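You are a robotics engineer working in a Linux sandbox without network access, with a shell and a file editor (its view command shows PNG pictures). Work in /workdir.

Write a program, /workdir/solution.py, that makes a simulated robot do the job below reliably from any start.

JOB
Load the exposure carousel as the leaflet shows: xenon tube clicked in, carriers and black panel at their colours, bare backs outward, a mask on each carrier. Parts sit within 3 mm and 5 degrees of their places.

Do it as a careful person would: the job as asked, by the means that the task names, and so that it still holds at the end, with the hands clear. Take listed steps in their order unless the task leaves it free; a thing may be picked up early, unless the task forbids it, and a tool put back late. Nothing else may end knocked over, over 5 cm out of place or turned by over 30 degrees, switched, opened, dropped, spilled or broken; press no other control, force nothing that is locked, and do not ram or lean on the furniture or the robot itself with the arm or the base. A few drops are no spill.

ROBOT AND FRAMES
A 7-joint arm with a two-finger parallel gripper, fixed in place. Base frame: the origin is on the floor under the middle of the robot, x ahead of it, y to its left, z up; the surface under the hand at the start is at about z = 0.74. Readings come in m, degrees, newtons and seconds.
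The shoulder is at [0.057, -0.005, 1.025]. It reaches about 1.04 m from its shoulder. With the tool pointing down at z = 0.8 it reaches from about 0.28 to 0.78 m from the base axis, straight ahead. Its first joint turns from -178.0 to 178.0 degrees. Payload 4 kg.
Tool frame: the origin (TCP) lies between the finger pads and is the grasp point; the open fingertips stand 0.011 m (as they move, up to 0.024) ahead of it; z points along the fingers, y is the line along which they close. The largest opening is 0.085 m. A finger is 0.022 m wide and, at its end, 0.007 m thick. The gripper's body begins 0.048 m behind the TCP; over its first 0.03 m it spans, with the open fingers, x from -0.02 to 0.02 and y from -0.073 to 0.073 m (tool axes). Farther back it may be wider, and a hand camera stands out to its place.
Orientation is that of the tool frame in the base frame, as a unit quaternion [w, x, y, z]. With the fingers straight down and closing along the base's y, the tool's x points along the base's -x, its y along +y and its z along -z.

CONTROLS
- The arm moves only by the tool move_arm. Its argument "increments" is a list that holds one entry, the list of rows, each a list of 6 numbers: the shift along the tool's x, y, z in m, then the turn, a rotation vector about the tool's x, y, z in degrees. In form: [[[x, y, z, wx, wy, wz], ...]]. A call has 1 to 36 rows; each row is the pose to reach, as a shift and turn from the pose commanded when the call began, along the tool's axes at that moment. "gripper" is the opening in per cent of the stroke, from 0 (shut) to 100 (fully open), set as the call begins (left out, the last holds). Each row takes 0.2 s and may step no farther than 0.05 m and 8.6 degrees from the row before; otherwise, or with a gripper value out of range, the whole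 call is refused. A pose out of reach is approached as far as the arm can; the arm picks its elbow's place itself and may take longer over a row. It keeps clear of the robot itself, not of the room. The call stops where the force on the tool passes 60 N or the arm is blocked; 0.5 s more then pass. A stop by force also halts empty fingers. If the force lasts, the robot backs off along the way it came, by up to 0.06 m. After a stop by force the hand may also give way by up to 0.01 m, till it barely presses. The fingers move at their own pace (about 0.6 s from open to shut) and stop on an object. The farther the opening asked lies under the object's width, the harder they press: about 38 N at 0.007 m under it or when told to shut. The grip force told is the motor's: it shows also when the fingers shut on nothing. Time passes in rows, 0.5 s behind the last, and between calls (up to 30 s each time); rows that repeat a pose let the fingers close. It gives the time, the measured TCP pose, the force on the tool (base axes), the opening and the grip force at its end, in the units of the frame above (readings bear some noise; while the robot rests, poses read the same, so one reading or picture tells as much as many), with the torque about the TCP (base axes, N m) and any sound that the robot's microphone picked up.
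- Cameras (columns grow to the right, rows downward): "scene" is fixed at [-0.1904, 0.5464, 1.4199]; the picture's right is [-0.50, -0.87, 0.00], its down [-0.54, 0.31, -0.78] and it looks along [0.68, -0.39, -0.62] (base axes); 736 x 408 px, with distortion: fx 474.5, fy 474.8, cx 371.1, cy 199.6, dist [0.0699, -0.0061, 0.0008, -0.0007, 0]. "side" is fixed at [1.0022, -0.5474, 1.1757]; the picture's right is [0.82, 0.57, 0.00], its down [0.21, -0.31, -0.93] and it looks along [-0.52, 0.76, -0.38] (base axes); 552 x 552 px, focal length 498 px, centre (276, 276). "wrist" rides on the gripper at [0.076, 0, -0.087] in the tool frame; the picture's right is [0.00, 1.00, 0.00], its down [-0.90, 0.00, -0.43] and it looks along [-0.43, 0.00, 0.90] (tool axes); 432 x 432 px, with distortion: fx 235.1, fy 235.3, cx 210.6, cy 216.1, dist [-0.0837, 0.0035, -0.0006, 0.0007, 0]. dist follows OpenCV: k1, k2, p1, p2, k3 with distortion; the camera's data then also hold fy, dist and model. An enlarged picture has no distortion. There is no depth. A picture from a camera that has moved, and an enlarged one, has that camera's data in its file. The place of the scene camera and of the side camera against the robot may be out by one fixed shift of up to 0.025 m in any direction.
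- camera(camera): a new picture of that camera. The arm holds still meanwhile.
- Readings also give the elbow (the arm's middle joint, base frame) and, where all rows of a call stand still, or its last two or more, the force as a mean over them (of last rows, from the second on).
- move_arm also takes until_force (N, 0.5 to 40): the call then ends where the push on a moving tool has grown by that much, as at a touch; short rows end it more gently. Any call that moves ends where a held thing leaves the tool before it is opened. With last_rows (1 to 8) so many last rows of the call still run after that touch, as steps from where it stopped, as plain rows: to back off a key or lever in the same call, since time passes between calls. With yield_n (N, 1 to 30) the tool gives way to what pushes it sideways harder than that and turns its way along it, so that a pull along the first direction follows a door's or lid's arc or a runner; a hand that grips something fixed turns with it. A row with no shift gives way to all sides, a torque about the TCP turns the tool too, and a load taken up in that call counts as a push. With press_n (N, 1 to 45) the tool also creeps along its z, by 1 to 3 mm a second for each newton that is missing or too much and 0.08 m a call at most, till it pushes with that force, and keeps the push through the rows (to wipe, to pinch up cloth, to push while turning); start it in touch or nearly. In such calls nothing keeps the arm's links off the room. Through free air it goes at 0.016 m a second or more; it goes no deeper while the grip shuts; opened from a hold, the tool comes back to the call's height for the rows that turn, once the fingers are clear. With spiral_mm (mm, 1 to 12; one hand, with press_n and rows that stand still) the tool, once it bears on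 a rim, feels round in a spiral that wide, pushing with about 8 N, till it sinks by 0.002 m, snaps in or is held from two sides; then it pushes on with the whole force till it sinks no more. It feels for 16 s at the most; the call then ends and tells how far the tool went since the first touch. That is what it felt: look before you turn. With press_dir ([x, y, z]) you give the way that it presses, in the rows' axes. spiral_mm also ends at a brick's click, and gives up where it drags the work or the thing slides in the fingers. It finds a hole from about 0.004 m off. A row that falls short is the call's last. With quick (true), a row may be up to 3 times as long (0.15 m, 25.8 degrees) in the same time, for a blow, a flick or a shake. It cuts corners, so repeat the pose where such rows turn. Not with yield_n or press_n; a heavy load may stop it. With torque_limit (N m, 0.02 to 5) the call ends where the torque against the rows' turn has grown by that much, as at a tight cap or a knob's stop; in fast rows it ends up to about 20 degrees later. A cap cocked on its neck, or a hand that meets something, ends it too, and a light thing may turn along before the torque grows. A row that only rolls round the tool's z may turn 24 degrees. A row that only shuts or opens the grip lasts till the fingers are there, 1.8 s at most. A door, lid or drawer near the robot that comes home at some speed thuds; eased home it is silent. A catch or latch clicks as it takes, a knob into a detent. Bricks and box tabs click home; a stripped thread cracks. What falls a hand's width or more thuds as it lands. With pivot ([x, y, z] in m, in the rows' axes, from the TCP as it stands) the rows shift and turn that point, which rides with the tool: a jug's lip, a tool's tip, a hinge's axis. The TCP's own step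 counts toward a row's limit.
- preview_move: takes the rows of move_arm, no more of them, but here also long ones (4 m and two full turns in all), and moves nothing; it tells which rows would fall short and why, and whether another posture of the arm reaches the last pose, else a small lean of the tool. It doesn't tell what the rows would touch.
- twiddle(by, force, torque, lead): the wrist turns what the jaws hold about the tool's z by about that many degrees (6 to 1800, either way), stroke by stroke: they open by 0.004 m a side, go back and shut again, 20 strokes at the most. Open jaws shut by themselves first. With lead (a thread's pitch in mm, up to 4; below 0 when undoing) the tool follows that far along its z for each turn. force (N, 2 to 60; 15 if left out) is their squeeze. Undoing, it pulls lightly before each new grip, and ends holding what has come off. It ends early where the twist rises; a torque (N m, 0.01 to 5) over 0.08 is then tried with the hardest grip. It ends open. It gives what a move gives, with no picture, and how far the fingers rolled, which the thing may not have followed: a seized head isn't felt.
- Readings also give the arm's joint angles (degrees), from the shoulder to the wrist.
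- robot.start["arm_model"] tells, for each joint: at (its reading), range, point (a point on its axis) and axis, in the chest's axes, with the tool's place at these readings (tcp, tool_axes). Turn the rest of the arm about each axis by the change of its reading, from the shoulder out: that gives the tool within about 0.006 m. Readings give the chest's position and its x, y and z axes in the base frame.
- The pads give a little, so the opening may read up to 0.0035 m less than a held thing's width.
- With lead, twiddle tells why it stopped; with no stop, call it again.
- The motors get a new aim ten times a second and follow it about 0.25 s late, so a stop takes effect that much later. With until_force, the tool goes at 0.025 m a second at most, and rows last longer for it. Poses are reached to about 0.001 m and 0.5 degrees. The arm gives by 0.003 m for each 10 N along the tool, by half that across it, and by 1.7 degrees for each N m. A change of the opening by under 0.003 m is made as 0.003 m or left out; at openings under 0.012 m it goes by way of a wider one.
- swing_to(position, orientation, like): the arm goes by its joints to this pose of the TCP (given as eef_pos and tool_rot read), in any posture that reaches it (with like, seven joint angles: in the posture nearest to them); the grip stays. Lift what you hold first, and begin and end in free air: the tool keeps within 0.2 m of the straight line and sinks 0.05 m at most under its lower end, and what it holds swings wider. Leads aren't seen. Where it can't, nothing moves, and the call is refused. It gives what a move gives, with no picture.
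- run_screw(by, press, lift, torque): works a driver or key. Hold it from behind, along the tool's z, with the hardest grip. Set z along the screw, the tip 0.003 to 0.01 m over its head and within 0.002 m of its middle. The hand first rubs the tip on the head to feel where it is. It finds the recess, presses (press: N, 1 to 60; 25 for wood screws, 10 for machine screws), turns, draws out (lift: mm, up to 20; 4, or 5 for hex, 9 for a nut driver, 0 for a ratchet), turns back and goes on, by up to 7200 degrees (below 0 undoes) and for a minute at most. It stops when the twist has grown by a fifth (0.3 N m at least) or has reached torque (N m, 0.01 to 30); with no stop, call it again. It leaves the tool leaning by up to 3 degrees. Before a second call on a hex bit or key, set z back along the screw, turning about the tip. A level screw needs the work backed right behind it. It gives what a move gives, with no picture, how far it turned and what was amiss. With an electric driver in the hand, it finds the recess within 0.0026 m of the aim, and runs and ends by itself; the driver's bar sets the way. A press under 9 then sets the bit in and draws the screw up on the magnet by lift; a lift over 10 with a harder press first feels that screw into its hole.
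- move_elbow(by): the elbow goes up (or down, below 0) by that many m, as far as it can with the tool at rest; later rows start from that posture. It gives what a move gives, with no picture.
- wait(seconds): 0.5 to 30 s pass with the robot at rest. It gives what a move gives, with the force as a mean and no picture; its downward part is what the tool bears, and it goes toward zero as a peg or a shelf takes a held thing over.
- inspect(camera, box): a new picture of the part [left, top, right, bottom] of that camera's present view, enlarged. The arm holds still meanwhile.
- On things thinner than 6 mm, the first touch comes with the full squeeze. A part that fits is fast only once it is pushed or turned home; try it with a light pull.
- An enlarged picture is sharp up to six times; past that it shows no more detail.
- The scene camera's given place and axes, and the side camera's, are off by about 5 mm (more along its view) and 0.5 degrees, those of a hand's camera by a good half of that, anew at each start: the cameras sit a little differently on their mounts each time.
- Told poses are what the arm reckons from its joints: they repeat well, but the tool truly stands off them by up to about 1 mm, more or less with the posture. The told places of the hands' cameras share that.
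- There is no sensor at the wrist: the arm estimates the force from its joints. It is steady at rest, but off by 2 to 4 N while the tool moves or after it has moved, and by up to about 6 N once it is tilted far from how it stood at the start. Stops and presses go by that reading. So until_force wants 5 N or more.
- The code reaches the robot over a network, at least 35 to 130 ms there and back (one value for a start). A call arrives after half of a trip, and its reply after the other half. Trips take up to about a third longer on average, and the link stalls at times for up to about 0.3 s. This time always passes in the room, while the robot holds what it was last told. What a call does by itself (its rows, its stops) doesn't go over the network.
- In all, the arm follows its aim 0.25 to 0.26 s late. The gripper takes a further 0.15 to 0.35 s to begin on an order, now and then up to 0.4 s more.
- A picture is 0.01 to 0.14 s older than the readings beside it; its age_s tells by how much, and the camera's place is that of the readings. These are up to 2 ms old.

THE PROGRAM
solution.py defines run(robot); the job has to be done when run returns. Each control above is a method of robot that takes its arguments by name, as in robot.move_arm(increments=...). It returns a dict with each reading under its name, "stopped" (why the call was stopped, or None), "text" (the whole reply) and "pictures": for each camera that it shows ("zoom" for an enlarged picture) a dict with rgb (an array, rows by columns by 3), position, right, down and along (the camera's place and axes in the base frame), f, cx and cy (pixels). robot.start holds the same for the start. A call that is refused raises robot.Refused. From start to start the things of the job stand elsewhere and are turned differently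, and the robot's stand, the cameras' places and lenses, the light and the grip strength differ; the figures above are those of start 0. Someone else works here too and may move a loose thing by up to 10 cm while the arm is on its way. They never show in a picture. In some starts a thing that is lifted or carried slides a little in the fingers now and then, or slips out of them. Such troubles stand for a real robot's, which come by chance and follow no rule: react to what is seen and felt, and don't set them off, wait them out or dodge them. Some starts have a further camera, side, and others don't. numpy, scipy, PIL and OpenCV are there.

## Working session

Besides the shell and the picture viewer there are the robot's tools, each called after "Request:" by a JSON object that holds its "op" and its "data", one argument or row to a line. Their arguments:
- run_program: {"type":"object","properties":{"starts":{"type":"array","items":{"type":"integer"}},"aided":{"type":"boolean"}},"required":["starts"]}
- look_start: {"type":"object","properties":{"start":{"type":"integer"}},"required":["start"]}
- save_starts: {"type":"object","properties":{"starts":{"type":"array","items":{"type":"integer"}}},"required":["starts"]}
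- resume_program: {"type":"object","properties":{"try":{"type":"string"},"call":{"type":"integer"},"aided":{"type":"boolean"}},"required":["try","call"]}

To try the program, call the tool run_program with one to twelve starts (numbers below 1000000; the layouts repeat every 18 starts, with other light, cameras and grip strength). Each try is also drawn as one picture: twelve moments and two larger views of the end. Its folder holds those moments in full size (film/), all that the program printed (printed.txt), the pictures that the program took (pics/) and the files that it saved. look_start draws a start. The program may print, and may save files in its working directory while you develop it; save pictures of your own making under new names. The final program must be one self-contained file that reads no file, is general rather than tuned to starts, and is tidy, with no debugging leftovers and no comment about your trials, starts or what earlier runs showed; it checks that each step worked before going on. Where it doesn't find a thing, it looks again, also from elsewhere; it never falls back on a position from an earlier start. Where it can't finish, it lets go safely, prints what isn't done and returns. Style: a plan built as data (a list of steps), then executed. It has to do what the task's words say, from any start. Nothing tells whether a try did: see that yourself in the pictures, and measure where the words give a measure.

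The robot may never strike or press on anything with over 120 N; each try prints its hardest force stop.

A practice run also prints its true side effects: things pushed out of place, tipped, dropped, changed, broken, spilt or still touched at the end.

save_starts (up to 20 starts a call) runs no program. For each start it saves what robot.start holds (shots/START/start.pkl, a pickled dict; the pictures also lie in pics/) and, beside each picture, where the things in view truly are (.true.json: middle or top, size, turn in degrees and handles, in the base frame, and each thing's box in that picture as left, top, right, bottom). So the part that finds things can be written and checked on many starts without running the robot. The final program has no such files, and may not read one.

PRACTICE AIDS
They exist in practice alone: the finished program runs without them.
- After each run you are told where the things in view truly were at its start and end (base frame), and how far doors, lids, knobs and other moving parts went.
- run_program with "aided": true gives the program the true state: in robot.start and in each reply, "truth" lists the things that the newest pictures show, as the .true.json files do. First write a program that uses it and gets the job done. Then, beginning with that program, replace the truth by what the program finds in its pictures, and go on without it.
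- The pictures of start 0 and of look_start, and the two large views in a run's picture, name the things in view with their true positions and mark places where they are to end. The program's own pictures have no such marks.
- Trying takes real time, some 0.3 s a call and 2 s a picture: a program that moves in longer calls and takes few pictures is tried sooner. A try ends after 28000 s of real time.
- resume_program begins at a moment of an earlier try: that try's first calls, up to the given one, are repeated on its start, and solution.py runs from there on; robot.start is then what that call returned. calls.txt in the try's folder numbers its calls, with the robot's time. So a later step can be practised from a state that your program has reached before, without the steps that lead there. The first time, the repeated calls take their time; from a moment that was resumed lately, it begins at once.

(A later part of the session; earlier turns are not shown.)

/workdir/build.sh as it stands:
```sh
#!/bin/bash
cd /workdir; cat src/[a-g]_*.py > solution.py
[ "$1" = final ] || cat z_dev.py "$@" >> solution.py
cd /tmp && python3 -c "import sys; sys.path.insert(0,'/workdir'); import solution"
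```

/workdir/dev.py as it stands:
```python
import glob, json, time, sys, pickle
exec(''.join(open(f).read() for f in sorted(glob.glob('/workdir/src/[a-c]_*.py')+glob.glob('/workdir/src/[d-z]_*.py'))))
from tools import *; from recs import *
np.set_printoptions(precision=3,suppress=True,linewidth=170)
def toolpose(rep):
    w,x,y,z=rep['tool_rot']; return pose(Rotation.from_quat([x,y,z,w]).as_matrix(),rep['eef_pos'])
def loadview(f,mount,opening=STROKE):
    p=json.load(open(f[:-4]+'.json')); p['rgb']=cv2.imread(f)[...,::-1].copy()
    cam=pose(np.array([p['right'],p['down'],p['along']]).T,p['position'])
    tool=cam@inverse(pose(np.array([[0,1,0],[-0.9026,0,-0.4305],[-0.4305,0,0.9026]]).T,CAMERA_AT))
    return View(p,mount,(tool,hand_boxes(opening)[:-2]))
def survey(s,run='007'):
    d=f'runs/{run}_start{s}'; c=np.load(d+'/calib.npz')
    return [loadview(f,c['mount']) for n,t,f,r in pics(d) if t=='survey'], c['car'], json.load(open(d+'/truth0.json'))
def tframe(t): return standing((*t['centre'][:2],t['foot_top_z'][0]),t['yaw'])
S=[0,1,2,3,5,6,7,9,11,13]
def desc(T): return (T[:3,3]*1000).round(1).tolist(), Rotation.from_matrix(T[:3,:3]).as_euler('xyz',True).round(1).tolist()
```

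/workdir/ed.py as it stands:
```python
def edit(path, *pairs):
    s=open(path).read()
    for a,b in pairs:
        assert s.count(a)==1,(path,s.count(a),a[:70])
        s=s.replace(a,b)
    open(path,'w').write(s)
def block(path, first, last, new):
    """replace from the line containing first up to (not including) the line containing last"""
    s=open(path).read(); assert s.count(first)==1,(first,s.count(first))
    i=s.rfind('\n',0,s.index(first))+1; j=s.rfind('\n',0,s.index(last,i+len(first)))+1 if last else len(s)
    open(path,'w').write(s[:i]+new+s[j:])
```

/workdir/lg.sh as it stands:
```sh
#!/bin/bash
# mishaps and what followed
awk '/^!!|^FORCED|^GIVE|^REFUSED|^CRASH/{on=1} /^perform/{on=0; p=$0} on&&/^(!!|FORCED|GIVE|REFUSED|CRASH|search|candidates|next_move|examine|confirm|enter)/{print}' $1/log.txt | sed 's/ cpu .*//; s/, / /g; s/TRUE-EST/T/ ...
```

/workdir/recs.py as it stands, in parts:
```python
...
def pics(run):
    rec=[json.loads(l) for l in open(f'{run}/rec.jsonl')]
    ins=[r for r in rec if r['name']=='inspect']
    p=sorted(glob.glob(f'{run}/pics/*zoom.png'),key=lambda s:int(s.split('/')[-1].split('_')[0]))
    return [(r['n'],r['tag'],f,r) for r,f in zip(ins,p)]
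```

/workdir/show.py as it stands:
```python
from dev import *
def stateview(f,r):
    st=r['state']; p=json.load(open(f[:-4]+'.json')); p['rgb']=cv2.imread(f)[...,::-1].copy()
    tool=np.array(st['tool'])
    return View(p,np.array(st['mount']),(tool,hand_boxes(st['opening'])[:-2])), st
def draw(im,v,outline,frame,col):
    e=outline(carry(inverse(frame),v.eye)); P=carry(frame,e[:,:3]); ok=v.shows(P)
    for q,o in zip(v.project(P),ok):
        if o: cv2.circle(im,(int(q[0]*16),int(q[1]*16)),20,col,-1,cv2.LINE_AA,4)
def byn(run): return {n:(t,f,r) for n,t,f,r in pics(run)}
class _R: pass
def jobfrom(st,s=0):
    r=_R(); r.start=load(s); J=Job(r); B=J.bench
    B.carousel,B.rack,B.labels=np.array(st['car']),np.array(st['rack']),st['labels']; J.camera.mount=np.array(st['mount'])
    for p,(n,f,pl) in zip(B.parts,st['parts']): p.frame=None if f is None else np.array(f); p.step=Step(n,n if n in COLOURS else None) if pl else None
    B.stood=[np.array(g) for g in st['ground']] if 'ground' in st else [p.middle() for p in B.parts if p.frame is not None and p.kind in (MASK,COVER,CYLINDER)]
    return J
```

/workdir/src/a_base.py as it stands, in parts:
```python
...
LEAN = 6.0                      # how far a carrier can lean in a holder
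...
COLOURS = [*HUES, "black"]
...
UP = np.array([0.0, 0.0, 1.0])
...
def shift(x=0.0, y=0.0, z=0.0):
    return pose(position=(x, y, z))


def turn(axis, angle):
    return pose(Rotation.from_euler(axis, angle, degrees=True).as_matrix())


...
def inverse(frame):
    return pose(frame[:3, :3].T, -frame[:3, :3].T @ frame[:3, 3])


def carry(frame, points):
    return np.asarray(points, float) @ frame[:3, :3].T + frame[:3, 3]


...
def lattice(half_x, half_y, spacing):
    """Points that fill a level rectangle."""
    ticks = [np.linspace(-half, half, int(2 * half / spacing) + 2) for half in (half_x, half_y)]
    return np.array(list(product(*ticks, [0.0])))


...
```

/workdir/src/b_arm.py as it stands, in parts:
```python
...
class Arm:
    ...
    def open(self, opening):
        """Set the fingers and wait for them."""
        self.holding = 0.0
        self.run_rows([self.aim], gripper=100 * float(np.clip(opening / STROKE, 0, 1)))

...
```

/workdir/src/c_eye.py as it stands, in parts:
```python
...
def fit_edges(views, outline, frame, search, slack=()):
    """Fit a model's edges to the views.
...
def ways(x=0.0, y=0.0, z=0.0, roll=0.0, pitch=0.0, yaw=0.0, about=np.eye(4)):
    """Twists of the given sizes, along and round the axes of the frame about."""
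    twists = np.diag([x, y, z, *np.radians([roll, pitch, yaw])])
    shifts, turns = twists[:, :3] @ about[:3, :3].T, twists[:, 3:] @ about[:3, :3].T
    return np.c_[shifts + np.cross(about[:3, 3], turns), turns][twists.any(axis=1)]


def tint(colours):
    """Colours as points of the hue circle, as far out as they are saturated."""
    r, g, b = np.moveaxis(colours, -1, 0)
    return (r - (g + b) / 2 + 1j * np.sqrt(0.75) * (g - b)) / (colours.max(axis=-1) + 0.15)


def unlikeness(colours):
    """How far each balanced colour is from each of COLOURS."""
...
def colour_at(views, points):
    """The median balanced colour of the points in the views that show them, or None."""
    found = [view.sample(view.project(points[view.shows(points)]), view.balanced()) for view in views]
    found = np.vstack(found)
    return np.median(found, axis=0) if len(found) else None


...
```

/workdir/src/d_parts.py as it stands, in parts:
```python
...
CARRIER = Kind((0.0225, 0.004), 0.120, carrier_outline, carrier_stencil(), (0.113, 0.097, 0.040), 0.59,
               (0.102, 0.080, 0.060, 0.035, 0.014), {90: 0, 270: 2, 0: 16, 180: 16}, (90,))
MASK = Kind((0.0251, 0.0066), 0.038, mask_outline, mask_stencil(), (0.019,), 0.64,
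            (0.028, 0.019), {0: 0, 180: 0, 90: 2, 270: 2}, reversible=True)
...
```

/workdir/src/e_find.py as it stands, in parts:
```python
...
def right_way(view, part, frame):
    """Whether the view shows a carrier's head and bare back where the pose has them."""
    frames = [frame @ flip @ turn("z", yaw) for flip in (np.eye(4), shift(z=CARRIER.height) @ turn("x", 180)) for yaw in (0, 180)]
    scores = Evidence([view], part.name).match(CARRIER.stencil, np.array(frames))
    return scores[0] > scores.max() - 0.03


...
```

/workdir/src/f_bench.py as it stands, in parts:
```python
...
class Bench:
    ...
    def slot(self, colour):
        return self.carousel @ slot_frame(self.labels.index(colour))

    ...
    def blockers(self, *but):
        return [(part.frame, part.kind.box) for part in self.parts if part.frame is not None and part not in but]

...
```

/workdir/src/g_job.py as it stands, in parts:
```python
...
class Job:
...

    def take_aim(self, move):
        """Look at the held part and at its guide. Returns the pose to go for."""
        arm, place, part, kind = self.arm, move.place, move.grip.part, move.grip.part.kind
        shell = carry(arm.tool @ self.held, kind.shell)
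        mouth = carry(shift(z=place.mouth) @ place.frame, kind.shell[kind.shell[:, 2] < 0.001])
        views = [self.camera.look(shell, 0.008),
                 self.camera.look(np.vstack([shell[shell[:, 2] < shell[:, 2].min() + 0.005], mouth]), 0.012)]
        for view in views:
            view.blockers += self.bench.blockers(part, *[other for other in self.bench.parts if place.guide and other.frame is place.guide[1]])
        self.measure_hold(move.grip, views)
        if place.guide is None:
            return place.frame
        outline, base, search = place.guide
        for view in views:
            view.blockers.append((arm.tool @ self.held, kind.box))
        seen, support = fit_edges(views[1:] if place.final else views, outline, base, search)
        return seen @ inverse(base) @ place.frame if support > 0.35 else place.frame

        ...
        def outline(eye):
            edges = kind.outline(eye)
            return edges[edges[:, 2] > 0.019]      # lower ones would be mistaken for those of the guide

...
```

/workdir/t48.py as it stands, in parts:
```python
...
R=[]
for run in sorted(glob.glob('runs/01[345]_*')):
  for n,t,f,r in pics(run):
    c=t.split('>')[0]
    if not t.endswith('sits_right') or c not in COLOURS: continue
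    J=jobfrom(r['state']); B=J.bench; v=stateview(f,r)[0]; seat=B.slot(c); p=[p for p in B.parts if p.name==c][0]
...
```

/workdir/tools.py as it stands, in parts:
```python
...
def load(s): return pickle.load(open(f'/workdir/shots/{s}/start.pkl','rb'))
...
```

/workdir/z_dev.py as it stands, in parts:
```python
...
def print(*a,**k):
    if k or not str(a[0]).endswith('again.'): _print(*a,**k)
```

```bash
cd /workdir; cat > t49.py <<'E'
from show import *
def two(v,g):
    return [colour_at([v],carry(g,[(x,0.004,z) for x in np.linspace(-0.015,0.015,7) for z in zs])) for zs in ((0.110,0.112,0.114),(0.080,0.087,0.094))]
P=[];N=[]
for run in sorted(glob.glob('runs/01[345]_*')):
  for n,t,f,r in pics(run):
    c=t.split('>')[0]
    if not t.endswith('sits_right') or c not in COLOURS: continue
    J=jobfrom(r['state']); B=J.bench; v=stateview(f,r)[0]; seat=B.slot(c); p=[p for p in B.parts if p.name==c][0]
    v.blockers+=B.blockers(p); o=lambda e:(lambda x:x[x[:,2]>0.019])(CARRIER.outline(e))
    g,s=fit_edges([v],o,seat,ways(0.003, 0.001, roll=LEAN + 1),ways(z=0.0005))
    if s>0.33: P.append((c,*two(v,g),run[5:8]+'_'+run[14:],n))
  for n,t,f,r in pics(run)[::2]:
    if not t.endswith('take_aim') or not t.startswith('mask'): continue
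    J=jobfrom(r['state']); B=J.bench; v=stateview(f,r)[0]; v.blockers.append((np.array(r['state']['tool'])@np.array(r['state']['held']),MASK.box))
    for p in B.parts:
        if p.kind is CARRIER and p.step:
            g=p.frame@turn('z',180); e=carry(inverse(g),v.eye)
            if e[1]>0.05 and e[1]>abs(e[0]):
                w=stateview(f,r)[0]; w.blockers=v.blockers+B.blockers(p); a=two(w,g)
                if a[0] is not None and a[1] is not None: N.append((p.name,*a,run[5:8]+'_'+run[14:],n))
pickle.dump((P,N),open('o3.pkl','wb'))
for L,nm in ((P,'+'),(N,'-')):
    for c in COLOURS:
        X=[x for x in L if x[0]==c and x[1] is not None and x[2] is not None]
        if not X: continue
        if c=='black': print(nm,c,len(X),np.sort([x[1].mean()/x[2].mean() for x in X]).round(2))
        else: print(nm,c,len(X),'unl',np.percentile([unlikeness(x[1])[COLOURS.index(c)] for x in X],[0,50,100]).round(2),'ratio',np.percentile([abs(tint(x[2]))/abs(tint(x[1])) for x in X],[0,10,50,90,100]).round(2))
print(sum(x[1] is None or x[2] is None for x in P))
E
python3 t49.py
```

```text
+ red 20 unl [0.02 0.06 0.08] ratio [0.09 0.12 0.16 0.23 0.25]
+ orange 21 unl [0.01 0.04 0.1 ] ratio [0.02 0.09 0.17 0.29 0.45]
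+ yellow 25 unl [0.   0.02 0.09] ratio [0.1  0.12 0.19 0.24 0.36]
+ green 21 unl [0.   0.03 0.09] ratio [0.02 0.05 0.09 0.14 0.18]
+ blue 21 unl [0.   0.03 0.15] ratio [0.01 0.04 0.08 0.12 0.16]
+ purple 20 unl [0.01 0.03 0.11] ratio [0.06 0.07 0.1  0.17 0.17]
+ black 24 [0.28 0.3  0.31 0.31 0.31 0.32 0.32 0.33 0.33 0.33 0.33 0.33 0.33 0.34 0.35 0.36 0.36 0.4  0.47 0.47 0.47 0.49 0.53 0.53]
- red 14 unl [0.03 0.05 0.07] ratio [0.7  0.7  0.72 0.75 0.75]
- orange 12 unl [0.01 0.06 0.17] ratio [0.69 0.7  0.74 0.92 0.99]
- yellow 6 unl [0.01 0.03 0.04] ratio [0.72 0.74 0.77 0.79 0.8 ]
- green 7 unl [0.03 0.14 0.18] ratio [0.42 0.44 0.49 0.55 0.56]
- blue 1 unl [0.12 0.12 0.12] ratio [0.53 0.53 0.53 0.53 0.53]
- black 13 [1.07 1.15 1.16 1.17 1.17 1.36 1.45 1.49 1.49 1.55 1.6  1.69 2.26]
0
```

```bash
cd /workdir; python3 - <<'E'
from show import *
P,N=pickle.load(open('o3.pkl','rb'))
for L,nm in ((P,'+'),(N,'-')):
    for c in COLOURS:
        X=[x for x in L if x[0]==c]
        if X: print(nm,c,len(X),np.percentile([x[1].min()/x[2].min() for x in X],[0,10,50,90,100]).round(2),np.percentile([abs(tint(x[2])) for x in X],[0,10,50,90,100]).round(2),np.percentile([unlikeness(x[1])[COLOURS.index(c)] for x in X],[0,50,100]).round(2))
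E
```

```text
+ red 20 [0.28 0.3  0.33 0.37 0.37] [0.05 0.07 0.09 0.13 0.15] [0.02 0.06 0.08]
+ orange 21 [0.28 0.3  0.34 0.38 0.69] [0.01 0.05 0.11 0.15 0.25] [0.01 0.04 0.1 ]
+ yellow 25 [0.36 0.39 0.43 0.51 0.77] [0.06 0.07 0.11 0.14 0.18] [0.   0.02 0.09]
+ green 21 [0.46 0.48 0.53 0.61 0.75] [0.01 0.02 0.03 0.05 0.07] [0.   0.03 0.09]
+ blue 21 [0.32 0.36 0.4  0.42 0.45] [0.01 0.02 0.04 0.06 0.08] [0.   0.03 0.15]
+ purple 20 [0.39 0.43 0.46 0.49 0.55] [0.02 0.02 0.04 0.05 0.05] [0.01 0.03 0.11]
+ black 24 [0.28 0.3  0.33 0.48 0.53] [0.01 0.01 0.01 0.02 0.03] [0. 0. 0.]
- red 14 [0.58 0.61 0.69 0.75 0.77] [0.42 0.42 0.45 0.48 0.48] [0.03 0.05 0.07]
- orange 12 [0.26 0.3  0.42 1.03 1.45] [0.42 0.45 0.47 0.58 0.66] [0.01 0.06 0.17]
- yellow 6 [0.57 0.59 0.68 0.7  0.71] [0.47 0.48 0.5  0.51 0.51] [0.01 0.03 0.04]
- green 7 [1.3  1.3  1.51 1.76 1.83] [0.16 0.16 0.21 0.23 0.24] [0.03 0.14 0.18]
- blue 1 [0.78 0.78 0.78 0.78 0.78] [0.2 0.2 0.2 0.2 0.2] [0.12 0.12 0.12]
- black 13 [1.05 1.14 1.45 1.67 2.4 ] [0.01 0.01 0.03 0.03 0.04] [0. 0. 0.]
```

```bash
cd /workdir; python3 - <<'E'
from ed import *
edit('src/e_find.py',
('''    """Whether the view shows a carrier's head and bare back where the pose has them."""
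''','''    """Whether the view shows a carrier's head and bare back where the pose has them. Black is told by brightness alone."""
    if part.name == "black":
        patch = carry(shift(y=CARRIER.half[1]) @ turn("x", 90), lattice(0.015, 0.002, 0.004))
        head, back = (colour_at([view], carry(frame, patch + height * UP)) for height in (0.112, 0.088))
        return head is not None and back is not None and head.mean() < 0.75 * back.mean()
'''))
E
./build.sh; python3 t47.py | grep "car+"
```

```text
car+ 154 152 [(0.22, False, '013_12', 576), (0.28, False, '013_12', 578), (0.49, True, '015_102', 490)] [(0.22, False, '013_12', 576), (0.28, False, '013_12', 578)]
```

Request:
{"op": "run_program", "data": {
  "starts": [112,113,114,115,116,117,118,119,120,121,122,123]
}}

```text
start 112: the program ran to its end; ended at 852 s after 637 calls; force stops 0; side effects: none; picture: runs/016_start112/film.png
truly, at the start (base frame, m): red specimen carrier middle [0.349, 0.649, 0.81], turned -38.0 degrees; cover mask middle [0.457, 0.11, 0.759], turned 132.0 degrees; yellow specimen carrier middle [0.248, 0.627, 0.81], turned -38.0 degrees; cover mask middle [0.521, 0.08, 0.759], turned 100.0 degrees; green specimen carrier middle [0.245, 0.731, 0.81], turned -38.0 degrees; cover mask middle [0.537, -0.002, 0.759], turned -4.0 degrees; blue specimen carrier middle [0.299, 0.586, 0.81], turned -38.0 degrees; cover mask middle [0.594, 0.249, 0.759], turned 141.0 degrees; purple specimen carrier middle [0.401, 0.609, 0.81], turned -38.0 degrees; cover mask middle [0.61, 0.155, 0.759], turned 39.0 degrees; orange specimen carrier middle [0.297, 0.69, 0.81], turned -38.0 degrees; cover mask middle [0.677, 0.103, 0.759], turned -147.0 degrees; black panel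 middle [0.196, 0.668, 0.81], turned -38.0 degrees; filter cylinder middle [0.412, 0.198, 0.802], turned -152.0 degrees; filter cover middle [0.733, 0.257, 0.75], turned 155.0 degrees; xenon tube middle [0.351, 0.546, 0.806], turned -38.0 degrees
truly, at the end (base frame, m): red specimen carrier middle [0.388, 0.317, 0.81], turned 135.0 degrees; cover mask middle [0.401, 0.436, 0.785], turned 32.0 degrees; yellow specimen carrier middle [0.45, 0.296, 0.81], turned -173.0 degrees; cover mask middle [0.451, 0.296, 0.785], turned 7.0 degrees; green specimen carrier middle [0.507, 0.331, 0.81], turned -122.0 degrees; cover mask middle [0.467, 0.443, 0.785], turned 161.0 degrees; blue specimen carrier middle [0.514, 0.397, 0.81], turned -71.0 degrees; cover mask middle [0.388, 0.317, 0.785], turned 135.0 degrees; purple specimen carrier middle [0.468, 0.443, 0.81], turned -19.0 degrees; cover mask middle [0.514, 0.397, 0.785], turned -71.0 degrees; orange specimen carrier middle [0.401, 0.435, 0.81], turned 32.0 degrees; cover mask middle [0.507, 0.331, 0.785], turned -122.0 degrees; black panel middle [0.366, 0.38, 0.81], turned 83.0 degrees; filter cylinder middle [0.442, 0.371, 0.812], turned 55.0 degrees; filter cover middle [0.441, 0.37, 0.877], turned -95.0 degrees; xenon tube middle [0.442, 0.371, 0.806], turned -140.0 degrees
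The carousel is loaded.

start 113: the program ran to its end; ended at 850 s after 660 calls; force stops 0; side effects: none; picture: runs/016_start113/film.png
truly, at the start (base frame, m): red specimen carrier middle [0.354, 0.492, 0.81], turned -53.0 degrees; cover mask middle [0.5, 0.101, 0.759], turned -58.0 degrees; yellow specimen carrier middle [0.251, 0.496, 0.81], turned -53.0 degrees; cover mask middle [0.622, -0.065, 0.759], turned -99.0 degrees; green specimen carrier middle [0.274, 0.597, 0.81], turned -53.0 degrees; cover mask middle [0.72, 0.032, 0.759], turned -111.0 degrees; blue specimen carrier middle [0.291, 0.443, 0.81], turned -53.0 degrees; cover mask middle [0.591, 0.078, 0.759], turned -24.0 degrees; purple specimen carrier middle [0.394, 0.44, 0.81], turned -53.0 degrees; cover mask middle [0.766, 0.139, 0.759], turned 106.0 degrees; orange specimen carrier middle [0.314, 0.544, 0.81], turned -53.0 degrees; cover mask middle [0.686, -0.1, 0.759], turned -37.0 degrees; black panel middle [0.211, 0.548, 0.81], turned -53.0 degrees; filter cylinder middle [0.518, 0.418, 0.802], turned -167.0 degrees; filter cover middle [0.691, 0.185, 0.75], turned -3.0 degrees; xenon tube middle [0.331, 0.391, 0.806], turned -53.0 degrees
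truly, at the end (base frame, m): red specimen carrier middle [0.494, 0.211, 0.81], turned 135.0 degrees; cover mask middle [0.613, 0.224, 0.785], turned -121.0 degrees; yellow specimen carrier middle [0.557, 0.19, 0.81], turned -174.0 degrees; cover mask middle [0.508, 0.329, 0.785], turned -149.0 degrees; green specimen carrier middle [0.613, 0.224, 0.81], turned -122.0 degrees; cover mask middle [0.557, 0.191, 0.785], turned -174.0 degrees; blue specimen carrier middle [0.62, 0.29, 0.81], turned -71.0 degrees; cover mask middle [0.62, 0.29, 0.785], turned 109.0 degrees; purple specimen carrier middle [0.573, 0.336, 0.81], turned -19.0 degrees; cover mask middle [0.573, 0.336, 0.785], turned -19.0 degrees; orange specimen carrier middle [0.508, 0.329, 0.81], turned 31.0 degrees; cover mask middle [0.494, 0.211, 0.785], turned -46.0 degrees; black panel middle [0.472, 0.273, 0.81], turned 84.0 degrees; filter cylinder middle [0.547, 0.265, 0.812], turned -1.0 degrees; filter cover middle [0.547, 0.265, 0.877], turned 169.0 degrees; xenon tube middle [0.548, 0.265, 0.806], turned 169.0 degrees
The carousel is loaded.

start 114: the program ran to its end; ended at 885 s after 695 calls; force stops 0; side effects: none; picture: runs/016_start114/film.png
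truly, at the start (base frame, m): red specimen carrier middle [0.439, 0.495, 0.81], turned -60.0 degrees; cover mask middle [0.61, 0.094, 0.759], turned 40.0 degrees; yellow specimen carrier middle [0.336, 0.513, 0.81], turned -60.0 degrees; cover mask middle [0.614, 0.004, 0.759], turned 129.0 degrees; green specimen carrier middle [0.373, 0.61, 0.81], turned -60.0 degrees; cover mask middle [0.841, -0.078, 0.759], turned 47.0 degrees; blue specimen carrier middle [0.369, 0.456, 0.81], turned -60.0 degrees; cover mask middle [0.742, 0.161, 0.759], turned 96.0 degrees; purple specimen carrier middle [0.471, 0.438, 0.81], turned -60.0 degrees; cover mask middle [0.804, 0.1, 0.759], turned 65.0 degrees; orange specimen carrier middle [0.406, 0.552, 0.81], turned -60.0 degrees; cover mask middle [0.713, 0.048, 0.759], turned -56.0 degrees; black panel middle [0.304, 0.57, 0.81], turned -60.0 degrees; filter cylinder middle [0.695, -0.042, 0.802], turned 6.0 degrees; filter cover middle [0.862, 0.001, 0.75], turned 42.0 degrees; xenon tube middle [0.401, 0.398, 0.806], turned -60.0 degrees
truly, at the end (base frame, m): red specimen carrier middle [0.565, 0.212, 0.81], turned 135.0 degrees; cover mask middle [0.564, 0.212, 0.785], turned 135.0 degrees; yellow specimen carrier middle [0.627, 0.189, 0.81], turned -173.0 degrees; cover mask middle [0.627, 0.19, 0.785], turned -173.0 degrees; green specimen carrier middle [0.683, 0.224, 0.81], turned -122.0 degrees; cover mask middle [0.644, 0.338, 0.785], turned -19.0 degrees; blue specimen carrier middle [0.69, 0.29, 0.81], turned -70.0 degrees; cover mask middle [0.683, 0.224, 0.785], turned 59.0 degrees; purple specimen carrier middle [0.644, 0.337, 0.81], turned -19.0 degrees; cover mask middle [0.69, 0.29, 0.785], turned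 110.0 degrees; orange specimen carrier middle [0.578, 0.33, 0.81], turned 32.0 degrees; cover mask middle [0.577, 0.33, 0.785], turned 32.0 degrees; black panel middle [0.543, 0.273, 0.81], turned 84.0 degrees; filter cylinder middle [0.619, 0.266, 0.812], turned 43.0 degrees; filter cover middle [0.619, 0.267, 0.877], turned 139.0 degrees; xenon tube middle [0.619, 0.265, 0.806], turned 169.0 degrees
The carousel is loaded.

start 115: the program ran to its end; ended at 820 s after 644 calls; force stops 0; side effects: none; picture: runs/016_start115/film.png
truly, at the start (base frame, m): red specimen carrier middle [0.227, 0.515, 0.81], turned -28.0 degrees; cover mask middle [0.459, 0.148, 0.759], turned -139.0 degrees; yellow specimen carrier middle [0.131, 0.475, 0.81], turned -28.0 degrees; cover mask middle [0.403, 0.181, 0.759], turned -56.0 degrees; green specimen carrier middle [0.11, 0.576, 0.81], turned -28.0 degrees; cover mask middle [0.545, 0.075, 0.759], turned 48.0 degrees; blue specimen carrier middle [0.189, 0.444, 0.81], turned -28.0 degrees; cover mask middle [0.481, 0.238, 0.759], turned 63.0 degrees; purple specimen carrier middle [0.285, 0.484, 0.81], turned -28.0 degrees; cover mask middle [0.551, 0.179, 0.759], turned -15.0 degrees; orange specimen carrier middle [0.168, 0.546, 0.81], turned -28.0 degrees; cover mask middle [0.645, 0.088, 0.759], turned -12.0 degrees; black panel middle [0.072, 0.506, 0.81], turned -28.0 degrees; filter cylinder middle [0.624, 0.211, 0.802], turned -165.0 degrees; filter cover middle [0.628, 0.33, 0.75], turned 34.0 degrees; xenon tube middle [0.248, 0.413, 0.806], turned -28.0 degrees
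truly, at the end (base frame, m): red specimen carrier middle [0.388, 0.318, 0.81], turned 135.0 degrees; cover mask middle [0.506, 0.33, 0.785], turned -122.0 degrees; yellow specimen carrier middle [0.451, 0.295, 0.81], turned -174.0 degrees; cover mask middle [0.467, 0.444, 0.785], turned -20.0 degrees; green specimen carrier middle [0.507, 0.33, 0.81], turned -122.0 degrees; cover mask middle [0.451, 0.296, 0.785], turned 6.0 degrees; blue specimen carrier middle [0.514, 0.396, 0.81], turned -70.0 degrees; cover mask middle [0.388, 0.317, 0.785], turned -45.0 degrees; purple specimen carrier middle [0.467, 0.443, 0.81], turned -20.0 degrees; cover mask middle [0.514, 0.396, 0.785], turned 109.0 degrees; orange specimen carrier middle [0.401, 0.436, 0.81], turned 32.0 degrees; cover mask middle [0.401, 0.436, 0.785], turned 32.0 degrees; black panel middle [0.367, 0.379, 0.81], turned 84.0 degrees; filter cylinder middle [0.442, 0.37, 0.812], turned -2.0 degrees; filter cover middle [0.441, 0.37, 0.877], turned -168.0 degrees; xenon tube middle [0.442, 0.371, 0.806], turned -30.0 degrees
The carousel is loaded.

start 116: the program ran to its end; ended at 792 s after 634 calls; force stops 0; side effects: none; picture: runs/016_start116/film.png
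truly, at the start (base frame, m): red specimen carrier middle [0.274, 0.462, 0.81], turned -68.0 degrees; cover mask middle [0.547, 0.138, 0.759], turned 154.0 degrees; yellow specimen carrier middle [0.175, 0.493, 0.81], turned -68.0 degrees; cover mask middle [0.59, 0.027, 0.759], turned -32.0 degrees; green specimen carrier middle [0.224, 0.585, 0.81], turned -68.0 degrees; cover mask middle [0.701, 0.015, 0.759], turned -111.0 degrees; blue specimen carrier middle [0.199, 0.432, 0.81], turned -68.0 degrees; cover mask middle [0.586, 0.239, 0.759], turned 48.0 degrees; purple specimen carrier middle [0.298, 0.401, 0.81], turned -68.0 degrees; cover mask middle [0.677, 0.228, 0.759], turned 164.0 degrees; orange specimen carrier middle [0.249, 0.523, 0.81], turned -68.0 degrees; cover mask middle [0.628, 0.084, 0.759], turned 25.0 degrees; black panel middle [0.15, 0.555, 0.81], turned -68.0 degrees; filter cylinder middle [0.736, 0.1, 0.802], turned -47.0 degrees; filter cover middle [0.469, 0.093, 0.75], turned 69.0 degrees; xenon tube middle [0.224, 0.371, 0.806], turned -68.0 degrees
truly, at the end (base frame, m): red specimen carrier middle [0.424, 0.282, 0.81], turned 134.0 degrees; cover mask middle [0.436, 0.4, 0.785], turned -149.0 degrees; yellow specimen carrier middle [0.486, 0.26, 0.81], turned -174.0 degrees; cover mask middle [0.502, 0.408, 0.785], turned 161.0 degrees; green specimen carrier middle [0.542, 0.295, 0.81], turned -122.0 degrees; cover mask middle [0.542, 0.295, 0.785], turned -122.0 degrees; blue specimen carrier middle [0.549, 0.362, 0.81], turned -70.0 degrees; cover mask middle [0.424, 0.283, 0.785], turned -46.0 degrees; purple specimen carrier middle [0.502, 0.408, 0.81], turned -19.0 degrees; cover mask middle [0.549, 0.362, 0.785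], turned -68.0 degrees; orange specimen carrier middle [0.437, 0.4, 0.81], turned 31.0 degrees; cover mask middle [0.486, 0.26, 0.785], turned 6.0 degrees; black panel middle [0.401, 0.345, 0.81], turned 83.0 degrees; filter cylinder middle [0.477, 0.335, 0.812], turned 84.0 degrees; filter cover middle [0.476, 0.334, 0.877], turned -144.0 degrees; xenon tube middle [0.477, 0.336, 0.806], turned 50.0 degrees
The carousel is loaded.

start 117: the program ran to its end; ended at 785 s after 617 calls; force stops 0; side effects: none; picture: runs/016_start117/film.png
truly, at the start (base frame, m): red specimen carrier middle [0.444, 0.572, 0.81], turned -55.0 degrees; cover mask middle [0.546, 0.133, 0.759], turned -128.0 degrees; yellow specimen carrier middle [0.34, 0.58, 0.81], turned -55.0 degrees; cover mask middle [0.673, 0.077, 0.759], turned 157.0 degrees; green specimen carrier middle [0.368, 0.68, 0.81], turned -55.0 degrees; cover mask middle [0.713, 0.006, 0.759], turned -27.0 degrees; blue specimen carrier middle [0.378, 0.526, 0.81], turned -55.0 degrees; cover mask middle [0.72, 0.197, 0.759], turned 30.0 degrees; purple specimen carrier middle [0.481, 0.518, 0.81], turned -55.0 degrees; cover mask middle [0.584, 0.041, 0.759], turned -78.0 degrees; orange specimen carrier middle [0.406, 0.626, 0.81], turned -55.0 degrees; cover mask middle [0.756, 0.142, 0.759], turned -98.0 degrees; black panel middle [0.303, 0.635, 0.81], turned -55.0 degrees; filter cylinder middle [0.411, 0.277, 0.802], turned -21.0 degrees; filter cover middle [0.8, 0.226, 0.75], turned -56.0 degrees; xenon tube middle [0.416, 0.472, 0.806], turned -55.0 degrees
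truly, at the end (base frame, m): red specimen carrier middle [0.53, 0.247, 0.81], turned 135.0 degrees; cover mask middle [0.656, 0.325, 0.785], turned -71.0 degrees; yellow specimen carrier middle [0.591, 0.225, 0.81], turned -174.0 degrees; cover mask middle [0.543, 0.365, 0.785], turned -148.0 degrees; green specimen carrier middle [0.647, 0.261, 0.81], turned -122.0 degrees; cover mask middle [0.529, 0.248, 0.785], turned -45.0 degrees; blue specimen carrier middle [0.656, 0.325, 0.81], turned -71.0 degrees; cover mask middle [0.591, 0.225, 0.785], turned 5.0 degrees; purple specimen carrier middle [0.608, 0.372, 0.81], turned -19.0 degrees; cover mask middle [0.648, 0.26, 0.785], turned -122.0 degrees; orange specimen carrier middle [0.543, 0.365, 0.81], turned 32.0 degrees; cover mask middle [0.609, 0.372, 0.785], turned 161.0 degrees; black panel middle [0.508, 0.308, 0.81], turned 84.0 degrees; filter cylinder middle [0.583, 0.301, 0.812], turned -138.0 degrees; filter cover middle [0.582, 0.3, 0.877], turned -22.0 degrees; xenon tube middle [0.583, 0.301, 0.806], turned -139.0 degrees
The carousel is loaded.

start 118: the program ran to its end; ended at 934 s after 704 calls; force stops 0; side effects: none; picture: runs/016_start118/film.png
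truly, at the start (base frame, m): red specimen carrier middle [0.269, 0.479, 0.81], turned -21.0 degrees; cover mask middle [0.565, 0.036, 0.759], turned -62.0 degrees; yellow specimen carrier middle [0.179, 0.427, 0.81], turned -21.0 degrees; cover mask middle [0.641, 0.046, 0.759], turned -127.0 degrees; green specimen carrier middle [0.146, 0.526, 0.81], turned -21.0 degrees; cover mask middle [0.641, -0.08, 0.759], turned -108.0 degrees; blue specimen carrier middle [0.241, 0.404, 0.81], turned -21.0 degrees; cover mask middle [0.685, 0.139, 0.759], turned -121.0 degrees; purple specimen carrier middle [0.331, 0.455, 0.81], turned -21.0 degrees; cover mask middle [0.665, -0.012, 0.759], turned 117.0 degrees; orange specimen carrier middle [0.208, 0.502, 0.81], turned -21.0 degrees; cover mask middle [0.596, -0.039, 0.759], turned 95.0 degrees; black panel middle [0.117, 0.451, 0.81], turned -21.0 degrees; filter cylinder middle [0.647, 0.247, 0.802], turned 108.0 degrees; filter cover middle [0.757, 0.067, 0.75], turned -140.0 degrees; xenon tube middle [0.302, 0.38, 0.806], turned -21.0 degrees
truly, at the end (base frame, m): red specimen carrier middle [0.459, 0.246, 0.81], turned 135.0 degrees; cover mask middle [0.577, 0.26, 0.785], turned -121.0 degrees; yellow specimen carrier middle [0.521, 0.225, 0.81], turned -173.0 degrees; cover mask middle [0.538, 0.372, 0.785], turned 160.0 degrees; green specimen carrier middle [0.577, 0.26, 0.81], turned -121.0 degrees; cover mask middle [0.522, 0.225, 0.785], turned -174.0 degrees; blue specimen carrier middle [0.584, 0.326, 0.81], turned -70.0 degrees; cover mask middle [0.472, 0.366, 0.785], turned -148.0 degrees; purple specimen carrier middle [0.538, 0.372, 0.81], turned -19.0 degrees; cover mask middle [0.459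, 0.246, 0.785], turned 135.0 degrees; orange specimen carrier middle [0.473, 0.365, 0.81], turned 32.0 degrees; cover mask middle [0.584, 0.326, 0.785], turned -70.0 degrees; black panel middle [0.438, 0.309, 0.81], turned 84.0 degrees; filter cylinder middle [0.512, 0.3, 0.812], turned -97.0 degrees; filter cover middle [0.512, 0.299, 0.877], turned 126.0 degrees; xenon tube middle [0.513, 0.301, 0.806], turned 169.0 degrees
The carousel is loaded.

start 119: the program ran to its end; ended at 844 s after 668 calls; force stops 0; side effects: none; picture: runs/016_start119/film.png
truly, at the start (base frame, m): red specimen carrier middle [0.367, 0.333, 0.81], turned -70.0 degrees; cover mask middle [0.427, 0.142, 0.759], turned 84.0 degrees; yellow specimen carrier middle [0.269, 0.367, 0.81], turned -70.0 degrees; cover mask middle [0.675, -0.036, 0.759], turned 69.0 degrees; green specimen carrier middle [0.322, 0.457, 0.81], turned -70.0 degrees; cover mask middle [0.602, -0.072, 0.759], turned -119.0 degrees; blue specimen carrier middle [0.292, 0.305, 0.81], turned -70.0 degrees; cover mask middle [0.567, 0.035, 0.759], turned 82.0 degrees; purple specimen carrier middle [0.39, 0.271, 0.81], turned -70.0 degrees; cover mask middle [0.637, 0.13, 0.759], turned -58.0 degrees; orange specimen carrier middle [0.344, 0.395, 0.81], turned -70.0 degrees; cover mask middle [0.735, -0.085, 0.759], turned 168.0 degrees; black panel middle [0.247, 0.429, 0.81], turned -70.0 degrees; filter cylinder middle [0.728, 0.081, 0.802], turned 9.0 degrees; filter cover middle [0.704, 0.301, 0.75], turned 136.0 degrees; xenon tube middle [0.314, 0.243, 0.806], turned -70.0 degrees
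truly, at the end (base frame, m): red specimen carrier middle [0.495, 0.211, 0.81], turned 135.0 degrees; cover mask middle [0.574, 0.338, 0.785], turned -18.0 degrees; yellow specimen carrier middle [0.557, 0.189, 0.81], turned -173.0 degrees; cover mask middle [0.558, 0.19, 0.785], turned 6.0 degrees; green specimen carrier middle [0.612, 0.224, 0.81], turned -122.0 degrees; cover mask middle [0.612, 0.224, 0.785], turned -123.0 degrees; blue specimen carrier middle [0.62, 0.291, 0.81], turned -70.0 degrees; cover mask middle [0.62, 0.291, 0.785], turned -70.0 degrees; purple specimen carrier middle [0.574, 0.337, 0.81], turned -19.0 degrees; cover mask middle [0.495, 0.211, 0.785], turned -45.0 degrees; orange specimen carrier middle [0.507, 0.329, 0.81], turned 32.0 degrees; cover mask middle [0.507, 0.329, 0.785], turned -149.0 degrees; black panel middle [0.472, 0.274, 0.81], turned 83.0 degrees; filter cylinder middle [0.547, 0.265, 0.812], turned 157.0 degrees; filter cover middle [0.547, 0.264, 0.877], turned 91.0 degrees; xenon tube middle [0.548, 0.265, 0.806], turned 169.0 degrees
The carousel is loaded.

start 120: the program ran to its end; ended at 1185 s after 797 calls; force stops 0; side effects: none; picture: runs/016_start120/film.png
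truly, at the start (base frame, m): red specimen carrier middle [0.272, 0.401, 0.81], turned -49.0 degrees; cover mask middle [0.567, 0.073, 0.759], turned 115.0 degrees; yellow specimen carrier middle [0.168, 0.398, 0.81], turned -49.0 degrees; cover mask middle [0.701, 0.078, 0.759], turned -123.0 degrees; green specimen carrier middle [0.185, 0.5, 0.81], turned -49.0 degrees; cover mask middle [0.668, -0.048, 0.759], turned 93.0 degrees; blue specimen carrier middle [0.211, 0.348, 0.81], turned -49.0 degrees; cover mask middle [0.609, 0.158, 0.759], turned 118.0 degrees; purple specimen carrier middle [0.315, 0.351, 0.81], turned -49.0 degrees; cover mask middle [0.62, 0.03, 0.759], turned 112.0 degrees; orange specimen carrier middle [0.228, 0.45, 0.81], turned -49.0 degrees; cover mask middle [0.803, 0.114, 0.759], turned 74.0 degrees; black panel middle [0.125, 0.448, 0.81], turned -49.0 degrees; filter cylinder middle [0.536, -0.023, 0.802], turned -49.0 degrees; filter cover middle [0.459, 0.131, 0.75], turned -146.0 degrees; xenon tube middle [0.254, 0.298, 0.806], turned -49.0 degrees
truly, at the end (base frame, m): red specimen carrier middle [0.459, 0.247, 0.81], turned 135.0 degrees; cover mask middle [0.584, 0.326, 0.785], turned -70.0 degrees; yellow specimen carrier middle [0.522, 0.225, 0.81], turned -174.0 degrees; cover mask middle [0.46, 0.247, 0.785], turned -45.0 degrees; green specimen carrier middle [0.577, 0.259, 0.81], turned -122.0 degrees; cover mask middle [0.472, 0.365, 0.785], turned 32.0 degrees; blue specimen carrier middle [0.584, 0.326, 0.81], turned -70.0 degrees; cover mask middle [0.522, 0.225, 0.785], turned -175.0 degrees; purple specimen carrier middle [0.538, 0.373, 0.81], turned -19.0 degrees; cover mask middle [0.577, 0.259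, 0.785], turned 58.0 degrees; orange specimen carrier middle [0.472, 0.365, 0.81], turned 32.0 degrees; cover mask middle [0.539, 0.373, 0.785], turned -20.0 degrees; black panel middle [0.437, 0.309, 0.81], turned 83.0 degrees; filter cylinder middle [0.512, 0.301, 0.812], turned -178.0 degrees; filter cover middle [0.511, 0.301, 0.877], turned -141.0 degrees; xenon tube middle [0.513, 0.301, 0.806], turned -19.0 degrees
The carousel is loaded.

start 121: the program ran to its end; ended at 820 s after 610 calls; force stops 0; side effects: none; picture: runs/016_start121/film.png
truly, at the start (base frame, m): red specimen carrier middle [0.386, 0.663, 0.81], turned -37.0 degrees; cover mask middle [0.513, 0.164, 0.759], turned -123.0 degrees; yellow specimen carrier middle [0.285, 0.638, 0.81], turned -37.0 degrees; cover mask middle [0.672, 0.096, 0.759], turned -93.0 degrees; green specimen carrier middle [0.28, 0.742, 0.81], turned -37.0 degrees; cover mask middle [0.619, -0.002, 0.759], turned -34.0 degrees; blue specimen carrier middle [0.338, 0.599, 0.81], turned -37.0 degrees; cover mask middle [0.674, 0.351, 0.759], turned -59.0 degrees; purple specimen carrier middle [0.439, 0.624, 0.81], turned -37.0 degrees; cover mask middle [0.622, 0.324, 0.759], turned 76.0 degrees; orange specimen carrier middle [0.333, 0.702, 0.81], turned -37.0 degrees; cover mask middle [0.612, 0.183, 0.759], turned -21.0 degrees; black panel middle [0.232, 0.678, 0.81], turned -37.0 degrees; filter cylinder middle [0.318, 0.418, 0.802], turned 4.0 degrees; filter cover middle [0.494, 0.234, 0.75], turned -24.0 degrees; xenon tube middle [0.391, 0.56, 0.806], turned -37.0 degrees
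truly, at the end (base frame, m): red specimen carrier middle [0.423, 0.353, 0.81], turned 136.0 degrees; cover mask middle [0.55, 0.432, 0.785], turned 109.0 degrees; yellow specimen carrier middle [0.486, 0.332, 0.81], turned -174.0 degrees; cover mask middle [0.487, 0.332, 0.785], turned -174.0 degrees; green specimen carrier middle [0.542, 0.366, 0.81], turned -121.0 degrees; cover mask middle [0.542, 0.367, 0.785], turned 58.0 degrees; blue specimen carrier middle [0.549, 0.432, 0.81], turned -71.0 degrees; cover mask middle [0.502, 0.478, 0.785], turned 161.0 degrees; purple specimen carrier middle [0.502, 0.479, 0.81], turned -19.0 degrees; cover mask middle [0.423, 0.354, 0.785], turned 135.0 degrees; orange specimen carrier middle [0.437, 0.471, 0.81], turned 32.0 degrees; cover mask middle [0.437, 0.471, 0.785], turned 33.0 degrees; black panel middle [0.402, 0.415, 0.81], turned 83.0 degrees; filter cylinder middle [0.477, 0.406, 0.812], turned -139.0 degrees; filter cover middle [0.476, 0.405, 0.877], turned 176.0 degrees; xenon tube middle [0.477, 0.407, 0.806], turned -142.0 degrees
The carousel is loaded.

start 122: the program ran to its end; ended at 898 s after 694 calls; force stops 0; side effects: none; picture: runs/016_start122/film.png
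truly, at the start (base frame, m): red specimen carrier middle [0.35, 0.559, 0.81], turned -66.0 degrees; cover mask middle [0.559, 0.183, 0.759], turned 123.0 degrees; yellow specimen carrier middle [0.25, 0.587, 0.81], turned -66.0 degrees; cover mask middle [0.656, 0.083, 0.759], turned 107.0 degrees; green specimen carrier middle [0.296, 0.679, 0.81], turned -66.0 degrees; cover mask middle [0.728, 0.016, 0.759], turned -161.0 degrees; blue specimen carrier middle [0.276, 0.526, 0.81], turned -66.0 degrees; cover mask middle [0.697, 0.276, 0.759], turned 36.0 degrees; purple specimen carrier middle [0.376, 0.498, 0.81], turned -66.0 degrees; cover mask middle [0.655, 0.171, 0.759], turned -40.0 degrees; orange specimen carrier middle [0.323, 0.619, 0.81], turned -66.0 degrees; cover mask middle [0.748, 0.163, 0.759], turned -114.0 degrees; black panel middle [0.223, 0.647, 0.81], turned -66.0 degrees; filter cylinder middle [0.529, 0.259, 0.802], turned -143.0 degrees; filter cover middle [0.793, 0.254, 0.75], turned 0.0 degrees; xenon tube middle [0.303, 0.466, 0.806], turned -66.0 degrees
truly, at the end (base frame, m): red specimen carrier middle [0.494, 0.352, 0.81], turned 135.0 degrees; cover mask middle [0.556, 0.331, 0.785], turned 7.0 degrees; yellow specimen carrier middle [0.556, 0.331, 0.81], turned -173.0 degrees; cover mask middle [0.494, 0.351, 0.785], turned 135.0 degrees; green specimen carrier middle [0.612, 0.366, 0.81], turned -122.0 degrees; cover mask middle [0.612, 0.366, 0.785], turned -122.0 degrees; blue specimen carrier middle [0.619, 0.432, 0.81], turned -71.0 degrees; cover mask middle [0.573, 0.478, 0.785], turned -19.0 degrees; purple specimen carrier middle [0.574, 0.478, 0.81], turned -19.0 degrees; cover mask middle [0.508, 0.472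, 0.785], turned -148.0 degrees; orange specimen carrier middle [0.508, 0.471, 0.81], turned 32.0 degrees; cover mask middle [0.619, 0.432, 0.785], turned -71.0 degrees; black panel middle [0.472, 0.415, 0.81], turned 83.0 degrees; filter cylinder middle [0.548, 0.407, 0.812], turned -170.0 degrees; filter cover middle [0.547, 0.408, 0.877], turned 10.0 degrees; xenon tube middle [0.548, 0.407, 0.806], turned -169.0 degrees
The carousel is loaded.

start 123: the program ran to its end; ended at 1367 s after 848 calls; force stops 0; side effects: none; picture: runs/016_start123/film.png
truly, at the start (base frame, m): red specimen carrier middle [0.303, 0.548, 0.81], turned -48.0 degrees; cover mask middle [0.407, 0.182, 0.759], turned -11.0 degrees; yellow specimen carrier middle [0.2, 0.543, 0.81], turned -48.0 degrees; cover mask middle [0.523, 0.066, 0.759], turned 93.0 degrees; green specimen carrier middle [0.215, 0.646, 0.81], turned -48.0 degrees; cover mask middle [0.626, 0.008, 0.759], turned -80.0 degrees; blue specimen carrier middle [0.244, 0.495, 0.81], turned -48.0 degrees; cover mask middle [0.579, 0.208, 0.759], turned 101.0 degrees; purple specimen carrier middle [0.348, 0.5, 0.81], turned -48.0 degrees; cover mask middle [0.454, 0.097, 0.759], turned -17.0 degrees; orange specimen carrier middle [0.259, 0.597, 0.81], turned -48.0 degrees; cover mask middle [0.634, 0.072, 0.759], turned -44.0 degrees; black panel middle [0.155, 0.592, 0.81], turned -48.0 degrees; filter cylinder middle [0.617, 0.366, 0.802], turned -138.0 degrees; filter cover middle [0.675, 0.169, 0.75], turned 116.0 degrees; xenon tube middle [0.289, 0.446, 0.806], turned -48.0 degrees
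truly, at the end (base frame, m): red specimen carrier middle [0.374, 0.523, 0.816], turned -55.0 degrees; cover mask middle [0.407, 0.182, 0.759], turned -11.0 degrees; yellow specimen carrier middle [0.486, 0.26, 0.81], turned -174.0 degrees; cover mask middle [0.523, 0.066, 0.759], turned 93.0 degrees; green specimen carrier middle [0.542, 0.295, 0.81], turned -122.0 degrees; cover mask middle [0.626, 0.008, 0.759], turned -80.0 degrees; blue specimen carrier middle [0.549, 0.361, 0.81], turned -70.0 degrees; cover mask middle [0.579, 0.208, 0.759], turned 101.0 degrees; purple specimen carrier middle [0.502, 0.408, 0.81], turned -19.0 degrees; cover mask middle [0.454, 0.097, 0.759], turned -17.0 degrees; orange specimen carrier middle [0.436, 0.4, 0.81], turned 33.0 degrees; cover mask middle [0.634, 0.072, 0.759], turned -44.0 degrees; black panel middle [0.401, 0.345, 0.81], turned 83.0 degrees; filter cylinder middle [0.477, 0.336, 0.812], turned 68.0 degrees; filter cover middle [0.477, 0.335, 0.877], turned -49.0 degrees; xenon tube middle [0.477, 0.336, 0.806], turned -139.0 degrees
Stopped: no grip gets at the red. Not done: red to the red slot; mask to the red slot; mask to the orange slot; mask to the yellow slot; mask to the green slot; mask to the blue slot; mask to the purple slot.
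```

```bash
cd /workdir; cp -r src old/src_ctx9a; ./lg.sh runs/016_start123 200 | head -50; for s in 112 113 114 115 116 117 118 119 120 121 122; do echo "== $s: $(grep -c LEANS runs/016_start$s/log.txt) leans"; grep '^!!' runs/016_start$s/log.txt | cut -c1-110; done
```

```text
!! 207 yellow>yellow/t/put slip
confirm 212 -> yellow False  
candidates 220 -> 4 [(0.53 [241 602 788] 83) (0.49 [229 608 777] 85) (0.49 [230 599 780] 78)]
candidates 229 -> 6 [(0.51 [291 543 785] 88) (0.5 [221 611 778] 83) (0.5 [227 612 781] 86)]
candidates 237 -> 6 [(0.52 [237 623 789] 80) (0.51 [292 545 789] 84) (0.51 [257 516 789] 84)]
candidates 245 -> 4 [(0.5 [244 605 808] 77) (0.5 [310 537 842] 104) (0.5 [315 537 835] 92)]
candidates 253 -> 6 [(0.58 [227 575 863] 109) (0.56 [308 521 838] 88) (0.56 [227 577 859] 110)]
candidates 262 -> 6 [(0.58 [290 540 848] 98) (0.57 [292 541 851] 99) (0.57 [294 543 851] 98)]
candidates 271 -> 6 [(0.55 [222 619 788] 85) (0.54 [226 620 790] 88) (0.53 [228 621 786] 84)]
candidates 279 -> 4 [(0.34 [221 616 772] 96) (0.33 [221 617 778] 98) (0.31 [224 617 772] 98)]
candidates 287 -> 4 [(0.38 [590 516 767] 87) (0.38 [595 519 766] 87) (0.37 [584 525 769] 85)]
candidates 296 -> 4 [(0.48 [-15 663 762] 90) (0.47 [-27 664 760] 90) (0.47 [-8 661 763] 91)]
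candidates 304 -> 6 [(0.51 [-39 561 763] 91) (0.5 [-45 561 765] 91) (0.49 [-34 559 764] 92)]
candidates 312 -> 6 [(0.45 [-17 663 763] 89) (0.45 [-24 665 763] 88) (0.45 [-36 559 762] 90)]
candidates 320 -> 6 [(0.54 [19 640 766] 94) (0.54 [15 645 767] 94) (0.53 [11 649 762] 90)]
candidates 329 -> 4 [(0.3 [223 520 754] 90) (0.29 [222 521 754] 89) (0.28 [222 520 754] 88)]
candidates 337 -> 4 [(0.43 [484 294 754] 89) (0.43 [483 293 754] 89) (0.43 [483 294 754] 89)]
candidates 345 -> 6 [(0.41 [483 293 754] 89) (0.41 [483 293 754] 89) (0.41 [483 293 754] 89)]
candidates 354 -> 4 [(0.6 [480 288 777] 106) (0.58 [485 287 780] 108) (0.57 [469 287 766] 90)]
candidates 364 -> 6 [(0.49 [485 293 754] 91) (0.49 [485 293 754] 89) (0.49 [486 293 754] 89)]
candidates 372 -> 4 [(0.48 [742 382 768] 85) (0.46 [764 401 769] 86) (0.46 [755 395 773] 96)]
candidates 383 -> 6 [(0.45 [753 394 766] 93) (0.44 [750 390 768] 95) (0.43 [829 319 764] 88)]
candidates 395 -> 6 [(0.52 [767 404 770] 95) (0.45 [762 400 770] 95) (0.44 [741 376 762] 90)]
candidates 403 -> 4 [(0.46 [565 240 770] 84) (0.44 [560 262 772] 90) (0.44 [562 249 772] 89)]
candidates 411 -> 6 [(0.45 [477 284 781] 101) (0.43 [494 287 787] 105) (0.43 [497 287 781] 100)]
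search 411 -> yellow ([323.7 490.8 856.6] [106.5 60.4 -131.8]) 
!! 411 yellow>yellow/next_move no grip gets at the yellow
!! 445 red>red/next_move no grip gets at the red
!! 445 purple>purple/next_move no grip gets at the purple
!! 484 orange>orange/next_move no grip gets at the orange
!! 582 red>red/t/examine it is not where it was seen
confirm 587 -> red False  
candidates 595 -> 4 [(0.53 [441 308 754] 89) (0.53 [441 309 754] 89) (0.53 [442 308 754] 89)]
candidates 603 -> 6 [(0.51 [367 233 750] 86) (0.49 [373 225 754] 90) (0.47 [373 227 753] 89)]
candidates 611 -> 6 [(0.56 [448 301 754] 89) (0.56 [448 301 754] 89) (0.55 [445 303 764] 100)]
candidates 619 -> 4 [(0.53 [449 301 754] 89) (0.53 [449 301 754] 89) (0.53 [443 308 754] 89)]
candidates 627 -> 6 [(0.51 [367 233 751] 88) (0.5 [369 230 750] 86) (0.5 [372 227 754] 90)]
candidates 635 -> 6 [(0.6 [449 302 754] 89) (0.6 [449 302 754] 89) (0.6 [448 302 754] 89)]
search 635 -> red ([491.8 345.1 754.0] [90.0 0.0 -45.2]) 
!! 635 red>red/next_move no grip gets at the red
!! 805 red>red/t/put slip
confirm 811 -> red True LEANS 
next_move 811 -> red cost 2.4+2.6 spot 0.102 side -90 tilt 0 slant 8/0 open 0.061 rel 0.0 final from [426.2 281.3 750.1]
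!! 817 red>red/t/examine it is not where it was seen
confirm 822 -> red False  
candidates 830 -> 4 [(0.53 [449 302 754] 89) (0.53 [449 302 754] 89) (0.53 [448 302 754] 89)]
candidates 838 -> 6 [(0.51 [365 235 751] 87) (0.48 [373 227 754] 90) (0.48 [373 227 753] 89)]
candidates 847 -> 6 [(0.59 [446 304 754] 89) (0.59 [446 305 754] 89) (0.59 [447 304 754] 89)]
search 847 -> red ([486.6 349.8 754.0] [90.0 -0.0 -41.5]) 
!! 847 red>red/next_move no grip gets at the red
== 112: 0 leans
== 113: 1 leans
== 114: 2 leans
== 115: 0 leans
!! 561 mask>purple/t/put it slipped out of the fingers
== 116: 0 leans
== 117: 0 leans
== 118: 0 leans
!! 356 black>black/t/examine the arm did not get across
== 119: 0 leans
!! 412 mask>red/t/put it slipped out of the fingers
== 120: 0 leans
!! 88 cylinder>centre/t/put it slipped out of the fingers
!! 225 cover>centre/t/examine it is not where it was seen
!! 339 blue>blue/t/put it slipped out of the fingers
== 121: 0 leans
== 122: 0 leans
!! 451 mask>orange/t/put it slipped out of the fingers
```

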